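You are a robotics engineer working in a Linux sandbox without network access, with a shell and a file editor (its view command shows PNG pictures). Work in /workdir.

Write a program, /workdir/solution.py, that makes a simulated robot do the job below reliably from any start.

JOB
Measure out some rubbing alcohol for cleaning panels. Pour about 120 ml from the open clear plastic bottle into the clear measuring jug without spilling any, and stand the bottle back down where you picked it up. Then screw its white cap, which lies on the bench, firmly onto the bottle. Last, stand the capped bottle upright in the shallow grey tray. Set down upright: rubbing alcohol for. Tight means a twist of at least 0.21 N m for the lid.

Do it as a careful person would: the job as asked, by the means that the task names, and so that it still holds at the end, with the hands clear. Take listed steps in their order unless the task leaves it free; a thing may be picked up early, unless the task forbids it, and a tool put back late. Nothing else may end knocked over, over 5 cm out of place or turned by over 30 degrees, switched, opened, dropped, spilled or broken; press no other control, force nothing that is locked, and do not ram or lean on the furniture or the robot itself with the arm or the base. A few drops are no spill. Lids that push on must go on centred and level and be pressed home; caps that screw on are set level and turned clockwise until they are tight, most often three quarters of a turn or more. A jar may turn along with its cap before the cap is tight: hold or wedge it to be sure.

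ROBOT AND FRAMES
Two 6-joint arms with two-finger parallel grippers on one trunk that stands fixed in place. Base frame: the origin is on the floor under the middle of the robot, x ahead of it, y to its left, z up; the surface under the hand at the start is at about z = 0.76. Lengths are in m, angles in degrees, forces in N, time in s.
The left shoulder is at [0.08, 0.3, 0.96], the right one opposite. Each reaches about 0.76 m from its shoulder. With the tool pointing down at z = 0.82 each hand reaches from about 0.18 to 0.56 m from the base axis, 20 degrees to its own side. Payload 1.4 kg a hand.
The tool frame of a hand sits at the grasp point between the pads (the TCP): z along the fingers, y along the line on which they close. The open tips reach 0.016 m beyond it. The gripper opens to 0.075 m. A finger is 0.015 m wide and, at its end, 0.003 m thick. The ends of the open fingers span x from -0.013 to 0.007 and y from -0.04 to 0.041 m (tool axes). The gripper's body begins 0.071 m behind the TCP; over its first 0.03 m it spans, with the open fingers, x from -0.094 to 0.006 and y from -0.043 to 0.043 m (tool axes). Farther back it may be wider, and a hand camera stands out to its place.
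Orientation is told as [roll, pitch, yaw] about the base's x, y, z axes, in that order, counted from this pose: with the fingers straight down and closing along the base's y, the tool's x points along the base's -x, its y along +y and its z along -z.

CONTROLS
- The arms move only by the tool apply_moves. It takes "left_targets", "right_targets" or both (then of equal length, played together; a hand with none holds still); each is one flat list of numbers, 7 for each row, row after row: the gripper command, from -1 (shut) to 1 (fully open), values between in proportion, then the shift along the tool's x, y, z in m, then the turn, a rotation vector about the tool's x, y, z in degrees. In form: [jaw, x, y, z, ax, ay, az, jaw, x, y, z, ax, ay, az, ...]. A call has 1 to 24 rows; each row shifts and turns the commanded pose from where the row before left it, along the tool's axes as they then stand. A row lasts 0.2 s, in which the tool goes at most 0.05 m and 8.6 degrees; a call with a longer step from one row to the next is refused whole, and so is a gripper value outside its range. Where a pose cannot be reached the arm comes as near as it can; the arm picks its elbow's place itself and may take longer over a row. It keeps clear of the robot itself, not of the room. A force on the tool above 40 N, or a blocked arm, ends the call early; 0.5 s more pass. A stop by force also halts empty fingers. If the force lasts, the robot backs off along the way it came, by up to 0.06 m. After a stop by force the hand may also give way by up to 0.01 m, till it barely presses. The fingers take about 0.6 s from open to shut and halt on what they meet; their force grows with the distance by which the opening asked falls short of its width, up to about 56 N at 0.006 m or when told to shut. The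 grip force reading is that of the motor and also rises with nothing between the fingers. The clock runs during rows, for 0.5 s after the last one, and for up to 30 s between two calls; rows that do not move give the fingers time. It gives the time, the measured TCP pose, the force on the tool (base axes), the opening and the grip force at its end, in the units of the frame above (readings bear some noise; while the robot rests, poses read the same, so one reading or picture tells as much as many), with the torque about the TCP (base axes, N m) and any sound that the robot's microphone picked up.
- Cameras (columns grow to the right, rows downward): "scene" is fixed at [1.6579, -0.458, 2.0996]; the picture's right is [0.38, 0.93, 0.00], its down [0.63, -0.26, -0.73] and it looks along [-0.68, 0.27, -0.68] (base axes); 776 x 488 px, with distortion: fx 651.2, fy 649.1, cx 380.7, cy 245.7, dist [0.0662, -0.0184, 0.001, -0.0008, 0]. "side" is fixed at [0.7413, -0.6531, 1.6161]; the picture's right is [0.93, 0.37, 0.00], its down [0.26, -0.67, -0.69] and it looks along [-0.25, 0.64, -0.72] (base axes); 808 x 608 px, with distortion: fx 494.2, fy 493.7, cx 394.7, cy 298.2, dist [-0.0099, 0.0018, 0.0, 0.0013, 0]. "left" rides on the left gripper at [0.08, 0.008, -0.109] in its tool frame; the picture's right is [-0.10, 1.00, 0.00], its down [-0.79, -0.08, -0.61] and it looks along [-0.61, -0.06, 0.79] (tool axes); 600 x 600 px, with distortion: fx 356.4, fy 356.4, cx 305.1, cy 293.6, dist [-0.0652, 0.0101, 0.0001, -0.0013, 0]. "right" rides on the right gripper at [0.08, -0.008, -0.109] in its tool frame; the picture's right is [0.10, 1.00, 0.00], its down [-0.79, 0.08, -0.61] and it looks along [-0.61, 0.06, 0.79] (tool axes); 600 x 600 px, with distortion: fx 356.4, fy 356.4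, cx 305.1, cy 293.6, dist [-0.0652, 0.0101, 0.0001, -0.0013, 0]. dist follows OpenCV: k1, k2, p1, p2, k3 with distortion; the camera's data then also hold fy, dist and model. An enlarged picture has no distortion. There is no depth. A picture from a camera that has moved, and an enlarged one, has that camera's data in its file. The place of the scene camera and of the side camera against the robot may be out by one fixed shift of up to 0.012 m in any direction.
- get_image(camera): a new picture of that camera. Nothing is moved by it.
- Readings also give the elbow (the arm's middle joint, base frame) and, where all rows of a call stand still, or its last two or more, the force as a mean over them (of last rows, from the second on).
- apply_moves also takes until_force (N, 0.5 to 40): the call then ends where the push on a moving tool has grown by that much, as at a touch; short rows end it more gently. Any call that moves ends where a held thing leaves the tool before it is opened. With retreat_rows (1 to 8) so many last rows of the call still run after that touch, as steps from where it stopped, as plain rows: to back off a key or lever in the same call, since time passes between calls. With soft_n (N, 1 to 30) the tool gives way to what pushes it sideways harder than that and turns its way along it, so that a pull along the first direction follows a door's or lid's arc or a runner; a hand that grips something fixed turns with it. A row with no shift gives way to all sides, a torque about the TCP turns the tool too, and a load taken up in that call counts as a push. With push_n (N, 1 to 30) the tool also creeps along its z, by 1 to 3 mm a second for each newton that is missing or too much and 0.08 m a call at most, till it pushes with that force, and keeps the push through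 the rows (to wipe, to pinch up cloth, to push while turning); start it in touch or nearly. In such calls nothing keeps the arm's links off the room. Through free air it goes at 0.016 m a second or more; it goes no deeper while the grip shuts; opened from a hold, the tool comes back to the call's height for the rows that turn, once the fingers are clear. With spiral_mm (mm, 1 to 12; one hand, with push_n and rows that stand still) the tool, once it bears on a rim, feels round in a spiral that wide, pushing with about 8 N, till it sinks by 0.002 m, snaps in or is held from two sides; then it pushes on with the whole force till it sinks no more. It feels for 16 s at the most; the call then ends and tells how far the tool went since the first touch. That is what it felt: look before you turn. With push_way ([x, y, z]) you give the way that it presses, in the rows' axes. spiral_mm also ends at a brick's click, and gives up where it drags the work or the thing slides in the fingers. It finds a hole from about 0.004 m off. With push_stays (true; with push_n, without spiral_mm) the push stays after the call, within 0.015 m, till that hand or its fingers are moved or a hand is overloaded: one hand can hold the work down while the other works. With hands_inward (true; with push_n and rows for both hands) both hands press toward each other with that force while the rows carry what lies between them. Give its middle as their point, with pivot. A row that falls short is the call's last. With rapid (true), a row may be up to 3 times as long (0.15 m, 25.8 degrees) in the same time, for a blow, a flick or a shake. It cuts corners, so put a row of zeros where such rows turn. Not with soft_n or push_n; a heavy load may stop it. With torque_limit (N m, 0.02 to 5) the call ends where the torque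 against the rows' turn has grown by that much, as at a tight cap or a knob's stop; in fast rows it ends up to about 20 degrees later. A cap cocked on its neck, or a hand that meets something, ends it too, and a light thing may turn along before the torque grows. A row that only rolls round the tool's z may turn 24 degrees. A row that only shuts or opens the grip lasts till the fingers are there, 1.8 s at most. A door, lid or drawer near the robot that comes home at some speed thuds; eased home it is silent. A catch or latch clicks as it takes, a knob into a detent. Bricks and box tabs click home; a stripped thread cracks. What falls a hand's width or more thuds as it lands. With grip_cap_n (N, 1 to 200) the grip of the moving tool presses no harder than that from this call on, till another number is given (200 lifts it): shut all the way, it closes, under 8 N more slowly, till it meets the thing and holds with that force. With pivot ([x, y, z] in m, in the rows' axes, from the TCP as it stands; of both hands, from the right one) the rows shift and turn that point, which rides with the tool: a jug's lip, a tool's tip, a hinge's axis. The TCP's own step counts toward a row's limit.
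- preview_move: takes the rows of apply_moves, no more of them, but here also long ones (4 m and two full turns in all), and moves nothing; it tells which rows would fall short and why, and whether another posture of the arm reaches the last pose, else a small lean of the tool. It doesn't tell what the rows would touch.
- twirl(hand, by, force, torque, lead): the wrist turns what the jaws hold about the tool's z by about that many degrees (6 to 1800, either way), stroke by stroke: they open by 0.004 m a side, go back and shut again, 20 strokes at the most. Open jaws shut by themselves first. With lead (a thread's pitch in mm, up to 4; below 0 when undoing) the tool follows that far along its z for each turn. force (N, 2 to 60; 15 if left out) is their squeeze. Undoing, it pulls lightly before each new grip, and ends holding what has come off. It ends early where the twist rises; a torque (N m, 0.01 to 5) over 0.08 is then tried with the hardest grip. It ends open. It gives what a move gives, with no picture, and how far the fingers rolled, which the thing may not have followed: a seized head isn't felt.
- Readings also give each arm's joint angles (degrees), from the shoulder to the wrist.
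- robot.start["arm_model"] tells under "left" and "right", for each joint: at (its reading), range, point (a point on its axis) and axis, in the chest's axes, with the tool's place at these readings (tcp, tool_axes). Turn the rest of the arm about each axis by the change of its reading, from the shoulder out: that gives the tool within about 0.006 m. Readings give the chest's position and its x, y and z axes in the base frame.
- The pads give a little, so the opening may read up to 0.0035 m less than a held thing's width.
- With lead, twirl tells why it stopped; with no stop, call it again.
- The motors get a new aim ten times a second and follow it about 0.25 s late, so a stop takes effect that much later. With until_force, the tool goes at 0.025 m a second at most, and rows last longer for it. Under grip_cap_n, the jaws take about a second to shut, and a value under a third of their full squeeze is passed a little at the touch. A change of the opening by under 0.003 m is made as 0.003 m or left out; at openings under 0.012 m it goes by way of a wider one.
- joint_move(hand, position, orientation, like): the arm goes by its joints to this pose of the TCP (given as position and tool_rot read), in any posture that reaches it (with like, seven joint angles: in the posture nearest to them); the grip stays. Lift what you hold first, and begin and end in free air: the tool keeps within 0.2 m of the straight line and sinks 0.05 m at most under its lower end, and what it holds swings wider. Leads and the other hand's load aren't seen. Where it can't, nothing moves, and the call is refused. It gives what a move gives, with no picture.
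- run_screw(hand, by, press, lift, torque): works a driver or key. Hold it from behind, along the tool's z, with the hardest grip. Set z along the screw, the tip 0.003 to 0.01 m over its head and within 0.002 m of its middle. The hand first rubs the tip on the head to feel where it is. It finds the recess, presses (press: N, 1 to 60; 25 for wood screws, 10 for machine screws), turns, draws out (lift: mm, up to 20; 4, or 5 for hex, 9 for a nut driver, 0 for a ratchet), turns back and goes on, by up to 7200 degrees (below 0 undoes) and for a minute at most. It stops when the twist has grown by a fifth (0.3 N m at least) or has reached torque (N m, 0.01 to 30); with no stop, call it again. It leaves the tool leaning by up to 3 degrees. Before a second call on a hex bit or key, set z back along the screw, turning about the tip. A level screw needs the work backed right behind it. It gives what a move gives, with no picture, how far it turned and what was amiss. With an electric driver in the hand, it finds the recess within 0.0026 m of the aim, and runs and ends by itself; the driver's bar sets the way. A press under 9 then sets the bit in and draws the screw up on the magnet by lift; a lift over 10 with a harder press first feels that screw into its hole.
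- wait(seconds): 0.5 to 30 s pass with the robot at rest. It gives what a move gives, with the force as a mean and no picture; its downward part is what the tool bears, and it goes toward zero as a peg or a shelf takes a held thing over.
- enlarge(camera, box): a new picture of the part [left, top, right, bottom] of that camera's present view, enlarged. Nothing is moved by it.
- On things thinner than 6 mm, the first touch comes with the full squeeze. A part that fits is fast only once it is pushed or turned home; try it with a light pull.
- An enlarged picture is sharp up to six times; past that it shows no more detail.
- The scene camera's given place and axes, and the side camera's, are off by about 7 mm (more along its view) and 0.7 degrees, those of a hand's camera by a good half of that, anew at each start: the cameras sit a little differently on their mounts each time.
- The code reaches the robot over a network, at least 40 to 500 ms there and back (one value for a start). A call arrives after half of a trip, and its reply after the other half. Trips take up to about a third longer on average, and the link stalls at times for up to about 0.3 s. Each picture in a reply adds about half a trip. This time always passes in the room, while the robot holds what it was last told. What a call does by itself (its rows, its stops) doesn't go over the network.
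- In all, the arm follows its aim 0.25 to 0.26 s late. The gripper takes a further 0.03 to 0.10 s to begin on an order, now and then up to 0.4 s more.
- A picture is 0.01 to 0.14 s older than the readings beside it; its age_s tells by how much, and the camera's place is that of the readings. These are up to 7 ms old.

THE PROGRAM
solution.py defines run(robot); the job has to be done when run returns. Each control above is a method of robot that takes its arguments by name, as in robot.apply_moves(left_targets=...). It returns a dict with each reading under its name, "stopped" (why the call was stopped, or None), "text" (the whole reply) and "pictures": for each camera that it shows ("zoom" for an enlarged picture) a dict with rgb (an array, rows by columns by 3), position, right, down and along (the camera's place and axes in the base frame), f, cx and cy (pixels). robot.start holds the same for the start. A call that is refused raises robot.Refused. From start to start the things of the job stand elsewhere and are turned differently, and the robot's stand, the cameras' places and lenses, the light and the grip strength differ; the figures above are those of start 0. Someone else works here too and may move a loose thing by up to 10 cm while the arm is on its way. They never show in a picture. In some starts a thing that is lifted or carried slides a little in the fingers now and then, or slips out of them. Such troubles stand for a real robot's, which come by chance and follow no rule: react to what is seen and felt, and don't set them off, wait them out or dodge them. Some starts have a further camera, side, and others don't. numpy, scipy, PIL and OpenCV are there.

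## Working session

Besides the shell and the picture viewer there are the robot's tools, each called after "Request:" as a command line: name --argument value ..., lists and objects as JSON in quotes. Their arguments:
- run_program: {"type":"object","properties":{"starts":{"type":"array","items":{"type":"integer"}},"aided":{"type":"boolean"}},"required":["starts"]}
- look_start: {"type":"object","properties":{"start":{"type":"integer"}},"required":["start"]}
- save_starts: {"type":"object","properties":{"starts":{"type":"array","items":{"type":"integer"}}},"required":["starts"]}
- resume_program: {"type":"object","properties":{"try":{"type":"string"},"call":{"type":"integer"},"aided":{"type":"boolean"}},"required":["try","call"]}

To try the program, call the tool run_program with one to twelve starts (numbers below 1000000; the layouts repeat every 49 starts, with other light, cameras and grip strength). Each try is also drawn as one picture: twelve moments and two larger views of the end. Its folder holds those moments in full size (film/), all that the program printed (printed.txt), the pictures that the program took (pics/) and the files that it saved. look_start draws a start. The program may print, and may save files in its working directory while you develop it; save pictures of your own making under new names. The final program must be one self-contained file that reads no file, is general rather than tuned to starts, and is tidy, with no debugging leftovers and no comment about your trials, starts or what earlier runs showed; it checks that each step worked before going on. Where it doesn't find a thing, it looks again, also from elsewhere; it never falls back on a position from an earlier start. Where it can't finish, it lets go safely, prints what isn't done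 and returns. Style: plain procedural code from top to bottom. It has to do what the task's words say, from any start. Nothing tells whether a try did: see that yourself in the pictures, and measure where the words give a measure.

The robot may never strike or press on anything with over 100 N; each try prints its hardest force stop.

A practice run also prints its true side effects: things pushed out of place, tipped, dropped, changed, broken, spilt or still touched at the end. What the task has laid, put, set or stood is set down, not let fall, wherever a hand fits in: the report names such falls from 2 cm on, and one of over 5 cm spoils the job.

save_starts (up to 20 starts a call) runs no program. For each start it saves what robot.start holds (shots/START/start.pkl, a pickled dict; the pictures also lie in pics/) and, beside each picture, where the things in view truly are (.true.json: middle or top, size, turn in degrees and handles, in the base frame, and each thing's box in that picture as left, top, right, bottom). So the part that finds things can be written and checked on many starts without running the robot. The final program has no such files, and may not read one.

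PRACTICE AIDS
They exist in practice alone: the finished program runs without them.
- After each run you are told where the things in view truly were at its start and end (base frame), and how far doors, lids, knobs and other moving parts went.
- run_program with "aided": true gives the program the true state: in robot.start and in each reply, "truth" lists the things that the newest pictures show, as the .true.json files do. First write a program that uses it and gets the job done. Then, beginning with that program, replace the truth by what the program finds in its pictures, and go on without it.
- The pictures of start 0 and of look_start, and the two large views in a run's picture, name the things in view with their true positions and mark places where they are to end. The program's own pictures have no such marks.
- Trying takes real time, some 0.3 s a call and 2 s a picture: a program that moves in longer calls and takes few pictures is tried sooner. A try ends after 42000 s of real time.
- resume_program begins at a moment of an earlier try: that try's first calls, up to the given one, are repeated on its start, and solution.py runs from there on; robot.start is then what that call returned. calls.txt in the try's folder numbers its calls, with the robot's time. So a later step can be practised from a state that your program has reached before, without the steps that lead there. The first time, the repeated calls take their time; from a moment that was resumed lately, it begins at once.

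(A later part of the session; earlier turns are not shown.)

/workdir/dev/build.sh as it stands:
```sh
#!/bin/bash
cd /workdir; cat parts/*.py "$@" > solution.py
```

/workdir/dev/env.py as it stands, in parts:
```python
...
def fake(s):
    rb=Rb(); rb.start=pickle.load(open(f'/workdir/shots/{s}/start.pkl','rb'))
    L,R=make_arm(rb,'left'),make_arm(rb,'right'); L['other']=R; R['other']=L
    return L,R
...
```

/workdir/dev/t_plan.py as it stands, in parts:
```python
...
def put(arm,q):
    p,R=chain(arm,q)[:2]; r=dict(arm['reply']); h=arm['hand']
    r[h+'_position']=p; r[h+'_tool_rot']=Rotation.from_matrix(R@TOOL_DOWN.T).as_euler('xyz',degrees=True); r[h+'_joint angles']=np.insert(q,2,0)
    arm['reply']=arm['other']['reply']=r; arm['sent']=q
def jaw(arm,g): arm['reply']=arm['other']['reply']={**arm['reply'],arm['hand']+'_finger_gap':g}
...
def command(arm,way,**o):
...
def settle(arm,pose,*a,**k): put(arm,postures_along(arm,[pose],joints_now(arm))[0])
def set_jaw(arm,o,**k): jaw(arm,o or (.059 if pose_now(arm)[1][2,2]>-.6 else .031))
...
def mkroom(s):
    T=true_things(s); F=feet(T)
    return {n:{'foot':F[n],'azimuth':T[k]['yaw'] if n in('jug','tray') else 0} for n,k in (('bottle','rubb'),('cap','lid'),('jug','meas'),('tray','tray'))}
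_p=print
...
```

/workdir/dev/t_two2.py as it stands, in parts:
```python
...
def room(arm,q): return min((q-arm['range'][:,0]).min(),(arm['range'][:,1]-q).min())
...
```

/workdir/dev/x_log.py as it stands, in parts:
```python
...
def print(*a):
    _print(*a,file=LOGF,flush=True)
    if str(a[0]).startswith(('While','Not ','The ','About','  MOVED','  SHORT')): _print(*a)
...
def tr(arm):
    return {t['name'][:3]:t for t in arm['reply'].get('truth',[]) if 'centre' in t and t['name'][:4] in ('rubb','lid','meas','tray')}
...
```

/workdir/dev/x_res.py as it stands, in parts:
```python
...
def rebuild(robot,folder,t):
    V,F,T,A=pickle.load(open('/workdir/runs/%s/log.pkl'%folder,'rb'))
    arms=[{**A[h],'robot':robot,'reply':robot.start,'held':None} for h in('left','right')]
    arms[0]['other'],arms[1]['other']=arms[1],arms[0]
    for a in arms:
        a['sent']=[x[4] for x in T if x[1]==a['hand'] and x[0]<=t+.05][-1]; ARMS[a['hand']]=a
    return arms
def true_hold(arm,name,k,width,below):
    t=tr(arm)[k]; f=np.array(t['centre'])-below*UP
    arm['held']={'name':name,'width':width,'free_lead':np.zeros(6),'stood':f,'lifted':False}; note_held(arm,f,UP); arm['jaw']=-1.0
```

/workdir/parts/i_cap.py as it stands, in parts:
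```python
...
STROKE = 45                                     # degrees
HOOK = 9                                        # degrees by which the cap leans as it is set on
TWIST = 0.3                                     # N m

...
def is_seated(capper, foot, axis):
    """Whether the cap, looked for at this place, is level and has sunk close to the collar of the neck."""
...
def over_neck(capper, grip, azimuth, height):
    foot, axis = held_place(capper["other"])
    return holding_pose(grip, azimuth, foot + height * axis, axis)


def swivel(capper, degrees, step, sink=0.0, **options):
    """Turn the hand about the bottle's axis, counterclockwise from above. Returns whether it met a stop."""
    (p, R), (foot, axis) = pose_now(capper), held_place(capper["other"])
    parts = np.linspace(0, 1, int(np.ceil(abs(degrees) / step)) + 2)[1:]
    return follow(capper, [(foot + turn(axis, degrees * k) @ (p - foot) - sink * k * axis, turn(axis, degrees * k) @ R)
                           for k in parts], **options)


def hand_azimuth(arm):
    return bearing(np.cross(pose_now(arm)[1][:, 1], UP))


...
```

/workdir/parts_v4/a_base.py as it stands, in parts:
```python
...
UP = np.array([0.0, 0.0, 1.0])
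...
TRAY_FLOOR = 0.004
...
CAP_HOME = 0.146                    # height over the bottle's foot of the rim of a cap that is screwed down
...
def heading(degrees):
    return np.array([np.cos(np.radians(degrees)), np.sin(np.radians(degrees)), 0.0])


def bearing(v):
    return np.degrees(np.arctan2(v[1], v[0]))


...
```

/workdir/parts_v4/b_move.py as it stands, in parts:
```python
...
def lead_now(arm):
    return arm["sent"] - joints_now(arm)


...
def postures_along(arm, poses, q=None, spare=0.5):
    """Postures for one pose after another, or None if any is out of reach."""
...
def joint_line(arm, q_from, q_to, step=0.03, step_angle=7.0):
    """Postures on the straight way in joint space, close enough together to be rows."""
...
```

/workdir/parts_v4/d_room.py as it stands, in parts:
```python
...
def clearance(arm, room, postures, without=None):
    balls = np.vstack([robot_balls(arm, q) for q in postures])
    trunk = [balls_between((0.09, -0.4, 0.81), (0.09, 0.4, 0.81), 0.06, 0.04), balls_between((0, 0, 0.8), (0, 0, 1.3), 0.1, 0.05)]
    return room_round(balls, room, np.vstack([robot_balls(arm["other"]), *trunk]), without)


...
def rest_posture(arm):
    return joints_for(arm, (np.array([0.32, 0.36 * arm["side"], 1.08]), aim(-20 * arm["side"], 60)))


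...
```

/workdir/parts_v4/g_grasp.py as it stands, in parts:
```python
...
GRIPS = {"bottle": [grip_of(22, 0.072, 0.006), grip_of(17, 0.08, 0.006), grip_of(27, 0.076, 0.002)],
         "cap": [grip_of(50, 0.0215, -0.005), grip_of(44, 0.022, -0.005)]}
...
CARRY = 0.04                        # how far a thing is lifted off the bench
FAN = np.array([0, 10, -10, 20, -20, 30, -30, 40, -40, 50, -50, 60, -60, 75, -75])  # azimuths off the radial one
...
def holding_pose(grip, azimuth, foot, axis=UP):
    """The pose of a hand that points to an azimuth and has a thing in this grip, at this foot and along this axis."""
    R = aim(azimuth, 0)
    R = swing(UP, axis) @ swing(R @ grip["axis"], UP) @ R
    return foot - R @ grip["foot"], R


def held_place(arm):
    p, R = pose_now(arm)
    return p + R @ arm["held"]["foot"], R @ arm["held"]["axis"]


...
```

```bash
cd /workdir && cat dev/t_plan.py && cat dev/plan_all.sh && cat dev/env.py | head -60
```

```text
exec(open('/workdir/dev/env.py').read())
def put(arm,q):
    p,R=chain(arm,q)[:2]; r=dict(arm['reply']); h=arm['hand']
    r[h+'_position']=p; r[h+'_tool_rot']=Rotation.from_matrix(R@TOOL_DOWN.T).as_euler('xyz',degrees=True); r[h+'_joint angles']=np.insert(q,2,0)
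    arm['reply']=arm['other']['reply']=r; arm['sent']=q
def jaw(arm,g): arm['reply']=arm['other']['reply']={**arm['reply'],arm['hand']+'_finger_gap':g}
LOG=[];ELB=[]
def command(arm,way,**o):
    who=sys._getframe(2).f_code.co_name
    if who=='swivel' or who=='follow' and sys._getframe(3).f_code.co_name=='swivel': ELB.append(min(q[2] for q in way))
    if who in('go','back_out'):
        c=clearance(arm,ROOM,way[1:] or way if isinstance(way,list) else way,'bottle' if who=='back_out' else None)
        t=max(angle_between(true_pose(arm,q)[1]@arm['held']['axis'],UP) for q in way) if arm['held'] else 0
        z=max((lambda P:(P[0]+P[1]@arm['held']['foot'])[2])(true_pose(arm,q)) for q in way)-BENCH if arm['held'] else 0
        if c<.007 or t>8 or z>.08 and z<.17 and arm['held']['name']=='bottle': LOG.append('%s:%s/%.0f%s%s'%(arm['hand'][0],sys._getframe(3).f_code.co_name[:6],c*1000,'/t%.0f'%t if t>8 else '','/z%.0f'%(z*1e3) if z>.08 else ''))
    put(arm,way[-1]); return 'torque_limit' in o
def settle(arm,pose,*a,**k): put(arm,postures_along(arm,[pose],joints_now(arm))[0])
def set_jaw(arm,o,**k): jaw(arm,o or (.059 if pose_now(arm)[1][2,2]>-.6 else .031))
def see_near(arm,name,foot,axis,spans): return foot,axis
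def still_there(*a): return True
def wait(*a): pass
def look_round(*a): pass
def see_jug(w,j): return j
def let_flow(arm,jug,way,*a): tilt_bottle(arm,jug,way,105,20); return 100
def look_at_jug(*a): return 120
def line_up(c): pass
def is_seated(*a): return True
_ps=plan_station
def plan_station(c,room):
    t=time.time(); r=_ps(c,room); LOG.append('S%s %s'%(c['hand'][0]+'B'*('cap' not in room),r and '(%.2f,%.2f) d%.0f a%d'%(*r[0][:2],1000*np.linalg.norm(r[0]-room['bottle']['foot']),r[1]))+' %.0fs'%(time.time()-t)); return r
_th=take_hold
def take_hold(arm,room,name,grip,az):
    c=clearance(arm,room,grasp_postures(arm,name,grip,az,room[name]['foot'])[:-1],name)
    LOG.append('[%s%s%s]'%(arm['hand'][0].upper(),name[0],' c%.0f'%(c*1000) if c<.012 else '')); _th(arm,room,name,grip,az)
_sd=set_down
def set_down(arm,room,foot,az):
    if foot[2]>BENCH+.001:
        LOG.append('T%.0f/%+.0f/c%.0f'%(1000*np.linalg.norm((foot-room['tray']['foot'])[:2]),az-bearing(foot-arm['points'][0]),1000*clearance(arm,room,[joints_for(arm,holding_pose(arm['held'],az,foot))])))
    _sd(arm,room,foot,az)
def mkroom(s):
    T=true_things(s); F=feet(T)
    return {n:{'foot':F[n],'azimuth':T[k]['yaw'] if n in('jug','tray') else 0} for n,k in (('bottle','rubb'),('cap','lid'),('jug','meas'),('tray','tray'))}
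_p=print
def print(*a,**k): pass
def dry(s,room=None):
    global ROOM
    L,R=fake(0); ROOM=room=room or mkroom(s); LOG.clear(); ELB.clear(); t=time.time(); job={'loose':list(POSTS)}
    put(L,rest_posture(L)); put(R,rest_posture(R))
    try:
        for st in (pour,stand_back,screw_cap,stand_in_tray): st([L,R],room,job)
    except Exception as e:
        import traceback; LOG.append('!!!! %r %s'%(e,[f.name for f in traceback.extract_tb(e.__traceback__)][1:]))
    _p(s,' '.join(LOG),'e%d'%min(ELB or [0]),'%.0fs'%(time.time()-t),flush=True)
if __name__=='__main__':
    for s in (map(int,sys.argv[1:]) if sys.argv[1:] else range(49)): dry(s)
cd /workdir; export OMP_NUM_THREADS=1 OPENBLAS_NUM_THREADS=1; (timeout 550 python3 dev/t_plan.py $(seq 0 2 48) > /tmp/p0 &  timeout 550 python3 dev/t_plan.py $(seq 1 2 48) > /tmp/p1; wait); sort -n /tmp/p0 /tmp/p1 | sed 's/\[[LR][bc]\] //g' | cut -c1-200
import sys,glob,pickle,json,time,os
for f in sorted(glob.glob('/workdir/parts/*.py')): exec(compile(open(f).read(),f,'exec'))
np.set_printoptions(precision=4,suppress=True,linewidth=200)
def views(run):
    V=pickle.load(open(glob.glob('/workdir/runs/'+run+'*')[0]+'/views.pkl','rb'))
    for v in V:
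        if isinstance(v['rgb'],bytes): v['rgb']=cv2.imdecode(np.frombuffer(v['rgb'],np.uint8),1)
    return V
def draw(im,uv,col,sc=1):
    if np.abs(uv).max()<4000: cv2.polylines(im,[np.round(((uv+.5)*sc-.5)*16).astype(np.int32)],False,col,1,cv2.LINE_AA,4)
def dots(im,uv,col,sc=1,r=1):
    for u in np.reshape(uv,(-1,2)):
        if np.abs(u).max()<4000: cv2.circle(im,tuple(np.round(((u+.5)*sc-.5)*16).astype(int)),r*16,col,-1,cv2.LINE_AA,4)
def circ(c,r,n=64):
    t=np.linspace(0,2*np.pi,n)
    return np.c_[c[0]+r*np.cos(t),c[1]+r*np.sin(t),np.full(n,c[2])]
def bgr(v,gamma=1): return (255*(v['rgb'][:,:,::-1]/255.)**gamma).astype(np.uint8).copy()
def tile(ims,cols,name='v/a.png',size=None):
    if size: ims=[cv2.resize(i,None,fx=size/i.shape[1],fy=size/i.shape[1],interpolation=cv2.INTER_AREA) for i in ims]
    H=max(i.shape[0] for i in ims);W=max(i.shape[1] for i in ims)
    o=np.zeros((H*((len(ims)+cols-1)//cols),W*cols,3),np.uint8)
    for k,i in enumerate(ims): o[(k//cols)*H:(k//cols)*H+i.shape[0],(k%cols)*W:(k%cols)*W+i.shape[1]]=i if i.ndim==3 else i[...,None]
    cv2.imwrite(name,o)
class Rb: pass
def fake(s):
    rb=Rb(); rb.start=pickle.load(open(f'/workdir/shots/{s}/start.pkl','rb'))
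    L,R=make_arm(rb,'left'),make_arm(rb,'right'); L['other']=R; R['other']=L
    return L,R
def true_things(s):
    return {t['name'][:4].strip():t for t in json.load(open(f'/workdir/shots/{s%49}/pics/000_scene.true.json'))['things'] if 'centre' in t and 'size' in t}
def load(run):
    d=glob.glob('/workdir/runs/'+run)[0]; V=views(run+'/../'+os.path.basename(d)+'/.') if 0 else pickle.load(open(d+'/views.pkl','rb'))
    (L,R),extra=pickle.load(open(d+'/state.pkl','rb')); L['other']=R; R['other']=L
    for a in (L,R): a.setdefault('at',a.get('home'))
    for v in V:
        if isinstance(v['rgb'],bytes): v['rgb']=cv2.imdecode(np.frombuffer(v['rgb'],np.uint8),1)
    return L,R,V,extra
def feet(T):
    f=lambda n:np.r_[T[n]['centre'][:2],BENCH]
    return {'bottle':f('rubb'),'cap':f('lid'),'jug':f('meas')-.014*heading(T['meas']['yaw']),'tray':f('tray')}
S13=[1,4,10,11,19,22,31,35,40,46,56,57]
def show_outline(im,v,outline,base,axis=UP,col=(0,255,0),sc=1):
    dots(im,project(v,outline_edges(v,outline,base[None],axis[None])[0][0]),col,sc)
```

```bash
cd /workdir && grep -o 'T[0-9]*/[-+0-9]*/c[-0-9]*' v/plan.txt | tr '\n' ' '; echo; cat > dev/t_tray4.py <<'EOF'
__name__='x'
exec(open('/workdir/dev/t_plan.py').read())
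# for each layout: best clearance (and min |off|) at ring 0,.02,.04,.06 for the right arm
for s in range(0,49,2):
    L,R=fake(0); room=mkroom(s); del room['cap']; del room['bottle']
    put(L,rest_posture(L)); put(R,rest_posture(R)); jaw(R,.075)
    grip=GRIPS['bottle'][0]; out=[]
    for r in (0,.02,.04,.06):
        best=(-1,0)
        for a in ([0] if r==0 else range(0,360,60)):
            foot=room['tray']['foot']+TRAY_FLOOR*UP+r*heading(a)
            for off in FAN:
                az=bearing(foot-R['points'][0])+off
                way=postures_along(R,[holding_pose(grip,az,foot+sh) for sh in (0.06*(UP-heading(az)),CARRY*UP,0)],spare=4)
                if way:
                    c=min(clearance({**R,'held':None},room,way,'bottle'),clearance({**R,'held':{**grip,'name':'bottle'}},room,way[1:2],'bottle'))
                    best=max(best,(c,off))
        out.append('%4.0f/%+3d'%(best[0]*1000,best[1]))
    _p(s,room['tray']['foot'][:2],'%4.0f'%room['tray']['azimuth'],*out,flush=True)
EOF
OMP_NUM_THREADS=1 timeout 560 python3 dev/t_tray4.py
```

```text
T40/-30/c19 T40/+0/c19 T40/+30/c19 T40/+30/c19 T40/-10/c19 T40/-30/c19 T40/-50/c19 T40/+40/c19 T40/+0/c19 T40/+50/c19 T40/+20/c19 T40/+0/c19 T40/+0/c19 T40/+0/c19 T40/+50/c19 T40/+30/c19 T40/-40/c19 T40/-30/c19 T40/-40/c19 T40/-10/c19 T40/+20/c19 T40/+0/c19 T40/-40/c19 T40/-20/c19 T40/-40/c18 T40/+30/c19 T40/+20/c19 T40/+40/c19 T40/-40/c19 T40/+0/c19 T40/-40/c19 T40/-30/c18 T40/-10/c19 T40/+0/c18 T40/+0/c18 T40/+30/c19 T40/-40/c19 T40/+20/c18 T40/-40/c19 T40/-40/c19 T40/-30/c18 T40/+0/c19 T40/+40/c19 T40/+0/c19 T40/+20/c19 T40/-30/c19 T40/-30/c19 T40/+0/c19 T40/+40/c19 
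0 [ 0.5  -0.27]  -90    1/+50   14/+50   28/+50   34/+50
2 [ 0.453 -0.324]   12   -0/+50   13/+50   23/+50   34/-10
4 [ 0.459 -0.577]  -85   -5/+40   14/+40   34/+40   34/-20
6 [ 0.377 -0.449] -162   -6/-50   14/-50   33/-50   34/+30
8 [ 0.623 -0.277]  -92    1/+50   14/-60   33/ +0   34/+60
10 [ 0.443 -0.412]  170    0/-30   12/-30   28/+30   34/ +0
12 [ 0.481 -0.453]   -3   -1/-20   13/-20   27/-20   34/ +0
14 [ 0.47  -0.324]  -93   -5/+60   10/+60   25/+60   34/-50
16 [ 0.464 -0.375]   83   -0/-50   15/-50   29/+60   34/-50
18 [ 0.415 -0.304]   97   -2/+60   15/+60   28/+60   34/-50
20 [ 0.453 -0.572]   79    0/-30   15/-30   33/+30   34/-30
22 [ 0.416 -0.298]   94    0/-50   14/-50   27/-50   34/-50
24 [ 0.394 -0.365]  -57   -6/+50   12/+50   30/+50   34/-40
26 [ 0.459 -0.559] -103   -5/+20   14/+20   33/+20   34/-30
28 [ 0.475 -0.296]   95    1/-50   14/-50   27/-50   34/-50
30 [ 0.477 -0.364]  -94    1/-50   14/+60   29/+60   34/-50
32 [ 0.44  -0.545]   93   -1/-20   15/-20   34/+40   34/-20
34 [ 0.536 -0.375]   -5    1/+40   13/+40   26/-30   34/ +0
36 [ 0.385 -0.437]  -87  -10/+40    4/-40   23/+50   34/-30
38 [ 0.415 -0.313]  177   -5/-40    7/-40   19/-40   28/-40
40 [ 0.416 -0.154]  175   -3/-60   12/-60   29/+60   34/-20
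42 [ 0.435 -0.387]   73    1/+50   10/+50   24/+60   34/+60
44 [ 0.475 -0.305] -117   -2/+30   11/-30   25/-40   34/+40
46 [ 0.426 -0.27 ]  -71    1/-40   10/-40   24/-50   34/-50
48 [ 0.461 -0.398] -107   -1/+50    9/-60   25/+60   34/+60
```

```bash
cd /workdir && ls runs | tail -8; for s in 206 211; do grep -E 'swivel|is_seated' runs/034_start$s/log.txt | cut -c1-170 | grep -v 'is_seated' | grep -E ' -45 '; echo; done; ls runs/034_start206
```

```text
030_start193
031_start193
032_start193
033_start193
034_start206
034_start211
034_start214
034_start230
swivel l t 305.8 (1361) -45 az -86 stop False tq 0.13 0.01 R[ 0.501 -0.042  0.839]/1/-180 L[ 0.502 -0.043  0.916]/1/-164 gap 0.0307 22.8
swivel l t 321.3 (1417) -45 az -85 stop False tq 0.08 0.03 R[ 0.5   -0.039  0.841]/2/-179 L[ 0.5   -0.041  0.917]/2/151 gap 0.0307 28.5
swivel l t 336.0 (1468) -45 az -86 stop False tq 0.06 0.02 R[ 0.5   -0.037  0.841]/2/-179 L[ 0.499 -0.04   0.916]/2/107 gap 0.0307 28.8
swivel l t 352.2 (1520) -45 az -86 stop False tq 0.11 -0.03 R[ 0.5   -0.035  0.841]/3/-179 L[ 0.498 -0.039  0.917]/3/62 gap 0.0307 28.5
swivel l t 366.5 (1570) -45 az -85 stop False tq 0.14 0.0 R[ 0.501 -0.036  0.84 ]/3/-179 L[ 0.499 -0.039  0.915]/3/18 gap 0.0307 29.0
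swivel l t 384.7 (1629) -45 az -78 stop True tq -0.08 0.17 R[ 0.502 -0.035  0.841]/4/-179 L[ 0.5   -0.039  0.916]/4/-18 gap 0.0307 29.4
swivel l t 395.5 (1664) -45 az -44 stop True tq -0.09 0.14 R[ 0.502 -0.036  0.841]/3/-179 L[ 0.5   -0.039  0.915]/3/-21 gap 0.0307 28.3

swivel l t 412.8 (1806) -45 az -86 stop False tq 0.06 -0.04 R[0.486 0.058 0.839]/0/27 L[0.487 0.057 0.916]/1/-98 gap 0.0309 20.9
swivel l t 428.8 (1857) -45 az -86 stop False tq 0.08 0.03 R[0.486 0.059 0.84 ]/1/27 L[0.486 0.058 0.916]/1/-142 gap 0.0306 28.3
swivel l t 443.5 (1907) -45 az -86 stop False tq 0.09 0.0 R[0.485 0.061 0.84 ]/1/28 L[0.484 0.06  0.916]/1/173 gap 0.0306 27.7
swivel l t 460.2 (1955) -45 az -86 stop False tq 0.09 0.0 R[0.484 0.062 0.84 ]/2/28 L[0.483 0.059 0.916]/2/129 gap 0.0306 28.5
swivel l t 476.7 (2007) -45 az -85 stop False tq 0.1 -0.03 R[0.489 0.057 0.84 ]/2/27 L[0.488 0.055 0.915]/2/84 gap 0.0303 28.2
swivel l t 495.8 (2068) -45 az -79 stop True tq -0.12 0.19 R[0.49  0.057 0.84 ]/3/26 L[0.489 0.054 0.914]/3/46 gap 0.0306 28.1
swivel l t 598.1 (2290) -45 az -43 stop True tq -0.19 0.15 R[0.493 0.057 0.839]/1/27 L[0.494 0.056 0.914]/1/44 gap 0.0306 29.0
swivel l t 610.4 (2331) -45 az -43 stop True tq -0.17 0.17 R[0.492 0.056 0.839]/1/27 L[0.493 0.055 0.914]/1/42 gap 0.0306 27.9

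calls.txt
film
film.png
log.pkl
log.txt
pics
printed.txt
solution.py
```

```bash
cd /workdir && cat dev/x_res.py; ls dev; grep -n 'torque_limit' runs/034_start206/calls.txt | cut -c1-60; sed -n 1,5p runs/034_start206/calls.txt | cut -c1-200; cat runs/034_start206/printed.txt | head -30
```

```text
# ---- dev: rebuild the state of an earlier run
def rebuild(robot,folder,t):
    V,F,T,A=pickle.load(open('/workdir/runs/%s/log.pkl'%folder,'rb'))
    arms=[{**A[h],'robot':robot,'reply':robot.start,'held':None} for h in('left','right')]
    arms[0]['other'],arms[1]['other']=arms[1],arms[0]
    for a in arms:
        a['sent']=[x[4] for x in T if x[1]==a['hand'] and x[0]<=t+.05][-1]; ARMS[a['hand']]=a
    return arms
def true_hold(arm,name,k,width,below):
    t=tr(arm)[k]; f=np.array(t['centre'])-below*UP
    arm['held']={'name':name,'width':width,'free_lead':np.zeros(6),'stood':f,'lifted':False}; note_held(arm,f,UP); arm['jaw']=-1.0
build.sh
cal_005_start0.pkl
cal_005_start3.pkl
cam.py
env.py
fits.py
kin.py
lg.py
mat.py
mont.py
montage.py
ov.py
plan_all.sh
reach.py
recal.py
rect.py
show.sh
sub.py
t_band.py
t_bot.py
t_cal.py
t_cal2.py
t_cal3.py
t_cal4.py
t_cal5.py
t_cal6.py
t_cal7.py
t_cal8.py
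t_ctrl.py
t_ctrl2.py
t_fill.py
t_find.py
t_find2.py
t_find3.py
t_fing.py
t_fing2.py
t_fk.py
t_fk2.py
t_fr.py
t_gauge.py
t_geo.py
t_gview.py
t_h.py
t_jug.py
t_jug2.py
t_jug3.py
t_jug4.py
t_jug5.py
t_jug6.py
t_lead.py
t_lev.py
t_lev2.py
t_lev3.py
t_mat.py
t_miss.py
t_near.py
t_near2.py
t_neck.py
t_neck2.py
t_plan.py
t_pour.py
t_seat.py
t_single.py
t_surv.py
t_surv2.py
t_surv3.py
t_sv.py
t_tray.py
t_tray2.py
t_tray3.py
t_tray4.py
t_two.py
t_two2.py
t_v.py
t_vert.py
tools_dump.py
trace.py
vw.py
x1.py
x10.py
x11.py
x12.py
x13.py
x14.py
x2.py
x3.py
x4.py
x5.py
x6.py
x7.py
x8.py
x9.py
x_common.py
x_dry.py
x_log.py
x_res.py
1 1.9 s apply_moves
2 3.9 s apply_moves
3 5.0 s apply_moves
4 5.2 s get_image
5 8.0 s apply_moves
About 128 ml are in the jug.
  MOVED 410.9 rub [ 1. -6.  0.] 0 ['command', 'play', 'back_out', 'let_go', 'screw_cap']
The job is done.
```

```bash
cd /workdir && awk '$2>360 && $2<412' runs/034_start206/calls.txt; cat dev/x14.py | head -40
```

```text
209 361.8 s apply_moves
210 366.5 s apply_moves
211 367.6 s apply_moves
212 369.8 s apply_moves
213 372.1 s apply_moves
214 372.3 s enlarge
215 374.3 s apply_moves
216 375.3 s apply_moves
217 376.2 s apply_moves
218 378.3 s apply_moves
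219 384.7 s apply_moves
220 385.7 s apply_moves
221 387.4 s apply_moves
222 389.6 s apply_moves
223 389.8 s enlarge
224 391.8 s apply_moves
225 394.1 s apply_moves
226 395.5 s apply_moves
227 396.4 s apply_moves
228 398.1 s apply_moves
229 399.2 s apply_moves
230 399.4 s enlarge
231 402.7 s apply_moves
232 407.1 s apply_moves
233 408.8 s apply_moves
234 410.9 s apply_moves
235 411.1 s get_image
def _run(robot):
    capper,holder=rebuild(robot,'025_start193',216.6)
    true_hold(holder,'bottle','rub',.062,.079); true_hold(capper,'cap','lid',.032,.008)
    az=hand_azimuth(capper); check_held(capper)
    rel=lambda:(lambda T:'%s/%s/%s'%(((np.array(T['lid']['centre'])-T['rub']['centre'])@turn(UP,az)*1000).round().astype(int),T['lid']['tilt'],T['rub']['tilt']))(tr(capper))
    o=[]; global see_cap; sc=see_cap
    def see_cap(*a):
        r=sc(*a); o.append(rel()+'~%s'%(r[2]@turn(UP,az)*1000)[:2].round(1)); return r
    for k in range(7):
        o.clear(); a=az+(0,-8,8,-4,4,-12,0)[k]
        move(capper,over_neck(capper,capper['held'],a,LIP+.035))
        seat_cap(capper,a); print('About',k,*o)
        p,R=pose_now(capper); move(capper,(p+.003*UP,R),.004); swivel(capper,12,5); p,R=pose_now(capper); move(capper,(p+.045*UP,R),.004)
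        holder['held']=None; set_jaw(holder,JAW); wait(holder,.5); set_jaw(holder,0,grip_cap_n=25); true_hold(holder,'bottle','rub',.062,.079)
```

```bash
cd /workdir && cat > dev/x15.py <<'EOF'
def _run(robot):
    capper,holder=rebuild(robot,'034_start206',395.5)
    true_hold(holder,'bottle','rub',.062,.079); capper['jaw']=-1.0
    az=-41
    rel=lambda:(lambda T:'%.1f (bottle %.1f tilt %s)'%((T['lid']['yaw']-T['rub']['yaw'])%360,T['rub']['yaw'],T['rub']['tilt']))(tr(capper))
    print('About start',rel())
    for lim in (.1,.21,.3,.35,.4,.45,.5,.6,.7):
        command(capper, joint_line(capper, capper["sent"], capper["sent"] - 0.6 * lead_now(capper), 0.004, 1.0))
        set_jaw(capper, 0.05)
        swivel(capper, az - hand_azimuth(capper), 7)
        foot, upright = held_place(holder)
        is_seated(capper, foot + CAP_HOME * upright, upright)
        settle(capper, over_neck(capper, GRIPS["cap"][0], az, CAP_HOME), 0.0015)
        set_jaw(capper, 0, grip_cap_n=32)
        t0=(capper['reply']['left_torque'][2],capper['reply']['right_torque'][2]); a0=hand_azimuth(capper)
        s=swivel(capper, -STROKE, 3, 0.001, torque_limit=lim)
        print('About',lim,s,rel(),'hand %.1f'%(hand_azimuth(capper)-a0),t0,capper['reply']['left_torque'][2],capper['reply']['right_torque'][2],capper['reply']['stopped'])
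EOF
dev/build.sh dev/x_log.py dev/x_res.py dev/x15.py
```

```text
(no output)
```

Request:
resume_program --try "034_start206" --call 226 --aided true

```text
start 206: the program ran to its end; ended at 488 s after 66 calls; force stops 0; side effects: alcohol bottle is still touched; alcohol bottle/cap is still touched; picture: runs/035_start206/film.png
truly, at the start (base frame, m): rubbing alcohol bottle middle [0.551, -0.114, 0.839], turned -138.0 degrees; measuring jug middle [0.407, 0.128, 0.832], turned -87.0 degrees; tray for finished work top [0.443, -0.412, 0.764], turned 170.0 degrees; tray for finished work middle [0.443, -0.412, 0.777], turned 170.0 degrees; press plug middle [0.665, -0.25, 0.814], turned -180.0 degrees; lid middle [0.43, -0.03, 0.768], turned -90.0 degrees; press cord middle [0.738, 0.034, 0.855]
truly, at the end (base frame, m): rubbing alcohol bottle middle [0.502, -0.039, 0.841], turned 164.0 degrees; measuring jug middle [0.407, 0.128, 0.832], turned -86.0 degrees; tray for finished work top [0.443, -0.412, 0.764], turned 170.0 degrees; lid middle [0.501, -0.032, 0.915], turned -46.0 degrees; press cord middle [0.738, 0.034, 0.855]; press plug middle [0.665, -0.25, 0.814], turned -180.0 degrees; torn paper scrap middle [0.819, 0.054, 0.76], its own corners [[0.748, 0.078, 0.76], [0.771, 0.014, 0.76], [0.883, 0.044, 0.76], [0.878, 0.082, 0.76]], 100% lying open; magnet pack middle [0.85, -0.025, 0.765], turned -89.0 degrees; printed metal plaque middle [0.857, 0.006, 0.761], turned -88.0 degrees; tray for finished work middle [0.443, -0.412, 0.777], turned 170.0 degrees
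About start 158.0 (bottle -179.0 tilt 3)
About 0.1 True 158.0 (bottle -179.0 tilt 3) hand -0.7 (0.0, 0.04) -0.13 0.14 stopped in row 2 (left hand): the torque grew by the amount asked; the commanded pose is now the measured one
About 0.21 True 156.0 (bottle -179.0 tilt 3) hand -1.0 (-0.06, 0.0) -0.21 0.18 stopped in row 3 (left hand): the torque grew by the amount asked; the commanded pose is now the measured one
About 0.3 True 155.0 (bottle -179.0 tilt 3) hand -1.3 (-0.06, -0.07) -0.28 0.25 stopped in row 3 (left hand): the torque grew by the amount asked; the commanded pose is now the measured one
About 0.35 True 152.0 (bottle -179.0 tilt 2) hand -2.3 (-0.03, -0.08) -0.17 0.2 stopped in row 3 (left hand): the torque grew by the amount asked; the commanded pose is now the measured one
About 0.4 True 150.0 (bottle -179.0 tilt 2) hand -2.0 (-0.07, 0.04) 0.05 0.05 stopped in row 3 (left hand): the torque grew by the amount asked; the commanded pose is now the measured one
About 0.45 True 150.0 (bottle -180.0 tilt 1) hand -1.1 (-0.05, -0.02) -0.08 0.12 stopped in row 3 (left hand): the torque grew by the amount asked; the commanded pose is now the measured one
About 0.5 True 150.0 (bottle 179.0 tilt 2) hand -1.2 (-0.01, -0.03) -0.11 0.12 stopped in row 3 (left hand): the torque grew by the amount asked; the commanded pose is now the measured one
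About 0.6 True 150.0 (bottle 169.0 tilt 3) hand -11.4 (-0.1, 0.04) 0.05 0.05 stopped in row 6 (left hand): the torque grew by the amount asked; the commanded pose is now the measured one
About 0.7 True 150.0 (bottle 164.0 tilt 5) hand -15.8 (-0.02, -0.02) -0.05 0.1 stopped in row 8 (left hand): the torque grew by the amount asked; the commanded pose is now the measured one
```

```bash
cd /workdir && sed -i 's/^TWIST = 0.3 /TWIST = 0.4 /' parts/i_cap.py && grep -n '^TWIST' parts/i_cap.py && dev/build.sh dev/x_log.py && python3 -c "import ast;ast.parse(open('solution.py').read())"
```

```text
9:TWIST = 0.4                                     # N m
```

Request:
run_program --starts '[266,275,253,264]' --aided true

```text
start 266: the program ran to its end; ended at 573 s after 332 calls; force stops 0; side effects: none; picture: runs/036_start266/film.png
truly, at the start (base frame, m): rubbing alcohol bottle middle [0.553, -0.191, 0.839], turned -75.0 degrees; measuring jug middle [0.511, 0.199, 0.832], turned -162.0 degrees; tray for finished work top [0.435, -0.495, 0.764], turned 0.0 degrees; tray for finished work middle [0.435, -0.495, 0.777], turned 0.0 degrees; lid middle [0.43, -0.08, 0.768], turned -90.0 degrees; press plug middle [0.665, -0.3, 0.814], turned -180.0 degrees; press cord middle [0.738, -0.016, 0.855]
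truly, at the end (base frame, m): rubbing alcohol bottle middle [0.481, -0.496, 0.843], turned -111.0 degrees; measuring jug middle [0.511, 0.199, 0.832], turned -162.0 degrees; tray for finished work top [0.435, -0.495, 0.764], turned 0.0 degrees; lid middle [0.481, -0.496, 0.918], turned -126.0 degrees; tray for finished work middle [0.435, -0.495, 0.777], turned 0.0 degrees; press plug middle [0.665, -0.3, 0.814], turned -180.0 degrees
truly, parts that move: breaker reset button slides from 0 (shut) to 4 (open) mm: -0 at the start, -0 to -0 on the way, -0 at the end; tongs arm turns from -6 (shut) to 0 (open) degrees: 0 at the start, 0 to 0 on the way, 0 at the end
About 126 ml are in the jug.
While screwing the cap on: the cap does not stand where the hand expects it.
The job is done.

start 275: the program ran to its end; ended at 554 s after 277 calls; force stops 0; side effects: none; picture: runs/036_start275/film.png
truly, at the start (base frame, m): rubbing alcohol bottle middle [0.608, -0.119, 0.839], turned 73.0 degrees; measuring jug middle [0.605, 0.201, 0.832], turned 92.0 degrees; tray for finished work top [0.477, -0.364, 0.764], turned -94.0 degrees; tray for finished work middle [0.477, -0.364, 0.777], turned -94.0 degrees; lid middle [0.48, -0.08, 0.768], turned -90.0 degrees; press plug middle [0.715, -0.3, 0.814], turned -180.0 degrees
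truly, at the end (base frame, m): rubbing alcohol bottle middle [0.443, -0.366, 0.843], turned 93.0 degrees; measuring jug middle [0.605, 0.201, 0.832], turned 92.0 degrees; tray for finished work top [0.477, -0.364, 0.764], turned -94.0 degrees; lid middle [0.443, -0.366, 0.918], turned -17.0 degrees; tray for finished work middle [0.477, -0.364, 0.777], turned -94.0 degrees
truly, parts that move: breaker reset button slides from 0 (shut) to 4 (open) mm: -0 at the start, -0 to -0 on the way, -0 at the end; power switch turns from -11 (shut) to 11 (open) degrees: -11 at the start, -11 to -11 on the way, -11 at the end; tongs arm turns from -6 (shut) to 0 (open) degrees: 0 at the start, 0 to 0 on the way, 0 at the end
About 126 ml are in the jug.
The job is done.

start 253: the program ran to its end; ended at 476 s after 295 calls; force stops 0; side effects: none; picture: runs/036_start253/film.png
truly, at the start (base frame, m): rubbing alcohol bottle middle [0.574, -0.028, 0.839], turned -64.0 degrees; measuring jug middle [0.523, 0.311, 0.832], turned 0.0 degrees; tray for finished work top [0.623, -0.277, 0.764], turned -92.0 degrees; lid middle [0.53, 0.17, 0.768], turned -90.0 degrees; tray for finished work middle [0.623, -0.277, 0.777], turned -92.0 degrees; sponge middle [0.75, -0.51, 0.776]; press cord middle [0.838, 0.234, 0.855]
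truly, at the end (base frame, m): rubbing alcohol bottle middle [0.58, -0.277, 0.843], turned -98.0 degrees; measuring jug middle [0.523, 0.311, 0.832], turned 0.0 degrees; tray for finished work top [0.623, -0.277, 0.764], turned -92.0 degrees; lid middle [0.58, -0.277, 0.918], turned -92.0 degrees
About 121 ml are in the jug.
The job is done.

start 264: the program ran to its end; ended at 687 s after 371 calls; force stops 0; side effects: none; picture: runs/036_start264/film.png
truly, at the start (base frame, m): rubbing alcohol bottle middle [0.468, -0.277, 0.839], turned -148.0 degrees; measuring jug middle [0.393, 0.134, 0.832], turned 44.0 degrees; tray for finished work top [0.448, -0.526, 0.764], turned 97.0 degrees; tray for finished work middle [0.448, -0.526, 0.777], turned 97.0 degrees; lid middle [0.38, -0.08, 0.768], turned -90.0 degrees; tongs arm middle [0.704, 0.518, 0.767], turned to 0.0 degrees (shut -6.0, open 0.0); bamboo tongs middle [0.71, 0.527, 0.767], turned 147.0 degrees; dog transfer middle [0.804, 0.298, 0.887], its own corners [[0.689, 0.38, 0.89], [0.776, 0.159, 0.887], [0.919, 0.215, 0.887], [0.833, 0.436, 0.887]], 100% lying open; long non-stick sheet middle [0.82, 0.288, 0.862], its own corners [[0.616, 0.48, 0.764], [0.616, 0.096, 0.764], [1.083, 0.096, 0.886], [1.083, 0.48, 0.884]], 85% lying open; sponge middle [0.6, -0.76, 0.776]; press cord middle [0.688, -0.016, 0.855]; short non-stick sheet middle [0.842, 0.261, 0.874], its own corners [[0.669, 0.453, 0.78], [0.669, 0.069, 0.78], [1.086, 0.069, 0.886], [1.086, 0.453, 0.886]], 86% lying open
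truly, at the end (base frame, m): rubbing alcohol bottle middle [0.488, -0.522, 0.843], turned -172.0 degrees; measuring jug middle [0.393, 0.134, 0.832], turned 44.0 degrees; tray for finished work top [0.448, -0.526, 0.764], turned 97.0 degrees; lid middle [0.488, -0.522, 0.918], turned -116.0 degrees; tray for finished work middle [0.448, -0.526, 0.777], turned 97.0 degrees; press plug middle [0.615, -0.3, 0.814], turned -180.0 degrees
truly, parts that move: tongs arm turns from -6 (shut) to 0 (open) degrees: 0 at the start, 0 to 0 on the way, 0 at the end
About 121 ml are in the jug.
While screwing the cap on: it found no way there; nothing moved.
While screwing the cap on: the left arm does not get where it is sent.
  MOVED 443.9 rub [ 1. -4.  0.] 0 ['command', 'play', 'back_out', 'let_go', 'regroup']
The job is done.
```

```bash
cd /workdir; grep -n -B14 -A4 'While' runs/036_start264/log.txt | cut -c1-220; echo ------; grep -n -B6 -A3 'While' runs/036_start266/log.txt | cut -c1-220
```

```text
126-set_jaw l t 395.5 (2301) 0.000 p [ 0.4582 -0.1236  0.9328] R[ 0.455 -0.117  0.84 ]/3/-67 L[ 0.455 -0.12   0.916]/3/127 gap 0.0302 31.6
127-swivel l t 399.5 (2314) -45 az -84 stop False tq 0.16 -0.13 R[ 0.455 -0.117  0.84 ]/3/-68 L[ 0.455 -0.121  0.916]/3/84 gap 0.0302 31.1
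128-set_jaw l t 402.9 (2324) 0.050 p [ 0.4559 -0.1282  0.9317] R[ 0.455 -0.116  0.84 ]/3/-67 L[ 0.455 -0.119  0.915]/3/84 gap 0.05 0.1
129-swivel l t 405.4 (2333) 43 az -42 stop False tq -0.24 0.12 R[ 0.455 -0.117  0.84 ]/3/-68 L[ 0.456 -0.121  0.915]/3/84 gap 0.05 0.1
130-  fit 61 near cap see_cap<is_seated<tighten<screw_cap 405.4 d [ 0.1 -1.7 -0. ] lean 2.6 sc 0.61
131-  fit 61 neck see_cap<is_seated<tighten<screw_cap 405.4 d [-0.7  1.2  0.2] lean 0.0 sc 0.55
132-is_seated l t 405.4 (2337) True R[ 0.455 -0.117  0.84 ]/3/-68 L[ 0.456 -0.121  0.915]/3/84 gap 0.05 0.1
133-set_jaw l t 412.3 (2362) 0.000 p [ 0.4541 -0.1223  0.9267] R[ 0.454 -0.116  0.84 ]/2/-67 L[ 0.454 -0.119  0.915]/2/84 gap 0.0305 30.6
134-swivel l t 416.7 (2382) -45 az -86 stop False tq 0.15 -0.05 R[ 0.454 -0.115  0.84 ]/3/-67 L[ 0.453 -0.12   0.915]/3/40 gap 0.0305 30.9
135-set_jaw l t 420.4 (2397) 0.050 p [ 0.453  -0.1233  0.9264] R[ 0.454 -0.113  0.84 ]/3/-67 L[ 0.453 -0.117  0.915]/3/41 gap 0.0505 0.0
136-swivel l t 423.4 (2407) 44 az -43 stop False tq -0.18 0.14 R[ 0.456 -0.117  0.84 ]/3/-68 L[ 0.455 -0.121  0.915]/3/40 gap 0.0503 0.0
137-  fit 62 near cap see_cap<is_seated<tighten<screw_cap 423.4 d [-0.2 -1.1 -0.9] lean 2.8 sc 0.56
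138-  fit 62 neck see_cap<is_seated<tighten<screw_cap 423.4 d [-0.4  0.7  0.5] lean 0.0 sc 0.52
139-is_seated l t 423.4 (2412) True R[ 0.456 -0.117  0.84 ]/3/-68 L[ 0.455 -0.121  0.915]/3/40 gap 0.0503 0.0
140:While screwing the cap on: it found no way there; nothing moved.
141-set_jaw l t 429.0 (2430) 0.075 p [ 0.4621 -0.1114  0.9278] R[ 0.457 -0.122  0.84 ]/4/-69 L[ 0.457 -0.127  0.915]/4/39 gap 0.0745 0.1
142-stand_easy l t 432.7 (2447)  R[ 0.451 -0.11   0.84 ]/3/-67 L[ 0.451 -0.114  0.915]/3/41 gap 0.075 0.1
143:While screwing the cap on: the left arm does not get where it is sent.
144-set_jaw l t 434.4 (2453) 0.075 p [ 0.4348 -0.1142  1.0218] R[ 0.451 -0.109  0.84 ]/3/-67 L[ 0.451 -0.114  0.915]/3/41 gap 0.075 0.1
145-set_jaw r t 441.6 (2477) 0.075 p [ 0.4497 -0.1041  0.8482] R[ 0.451 -0.105  0.839]/0/-67 L[ 0.451 -0.105  0.914]/0/41 gap 0.075 0.1
146-  MOVED 443.9 rub [ 1. -4.  0.] 0 ['command', 'play', 'back_out', 'let_go', 'regroup']
147-back_out r t 443.9 (2481)  R[ 0.452 -0.109  0.839]/0/-78 L[ 0.452 -0.109  0.914]/0/30 gap 0.075 0.1
------
81-set_down r t 240.0 (1913)  R[ 0.486 -0.04   0.839]/0/-56 L[ 0.43  -0.08   0.768]/0/-90 gap 0.0749 0.0
82-  find cap 1 [ 0.4309 -0.0788  0.76  ] err [1. 1.] moved 2
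83-set_jaw l t 248.4 (1933) 0.055 p [ 0.373  -0.0818  0.8773] R[ 0.486 -0.04   0.839]/0/-56 L[ 0.43  -0.08   0.768]/0/-90 gap 0.0549 0.0
84-  fit 49 near cap see_near<see_standing<take_hold<pick_up 250.3 d [ 2.8  0.1 -2.2] lean 0.0 sc 0.64
85-  fit 50 near cap see_near<see_standing<take_hold<pick_up 256.6 d [-5.6 -0.4  3.9] lean 0.0 sc 0.19
86-  fit 51 near cap see_near<see_standing<take_hold<pick_up 256.6 d [-6.2 -0.6  4.1] lean 0.0 sc 0.21
87:While screwing the cap on: the cap does not stand where the hand expects it.
88-set_jaw l t 259.8 (1965) 0.075 p [ 0.4284 -0.0783  0.7774] R[ 0.486 -0.04   0.839]/0/-56 L[ 0.43  -0.08   0.768]/0/-90 gap 0.0749 0.0
89-back_out l t 262.1 (1968)  R[ 0.486 -0.04   0.839]/0/-56 L[ 0.43  -0.08   0.768]/0/-90 gap 0.0749 0.0
90-set_jaw r t 270.1 (1984) 0.075 p [ 0.3151 -0.3601  1.0777] R[ 0.486 -0.04   0.839]/0/-56 L[ 0.43  -0.08   0.768]/0/-90 gap 0.0749 0.1
```

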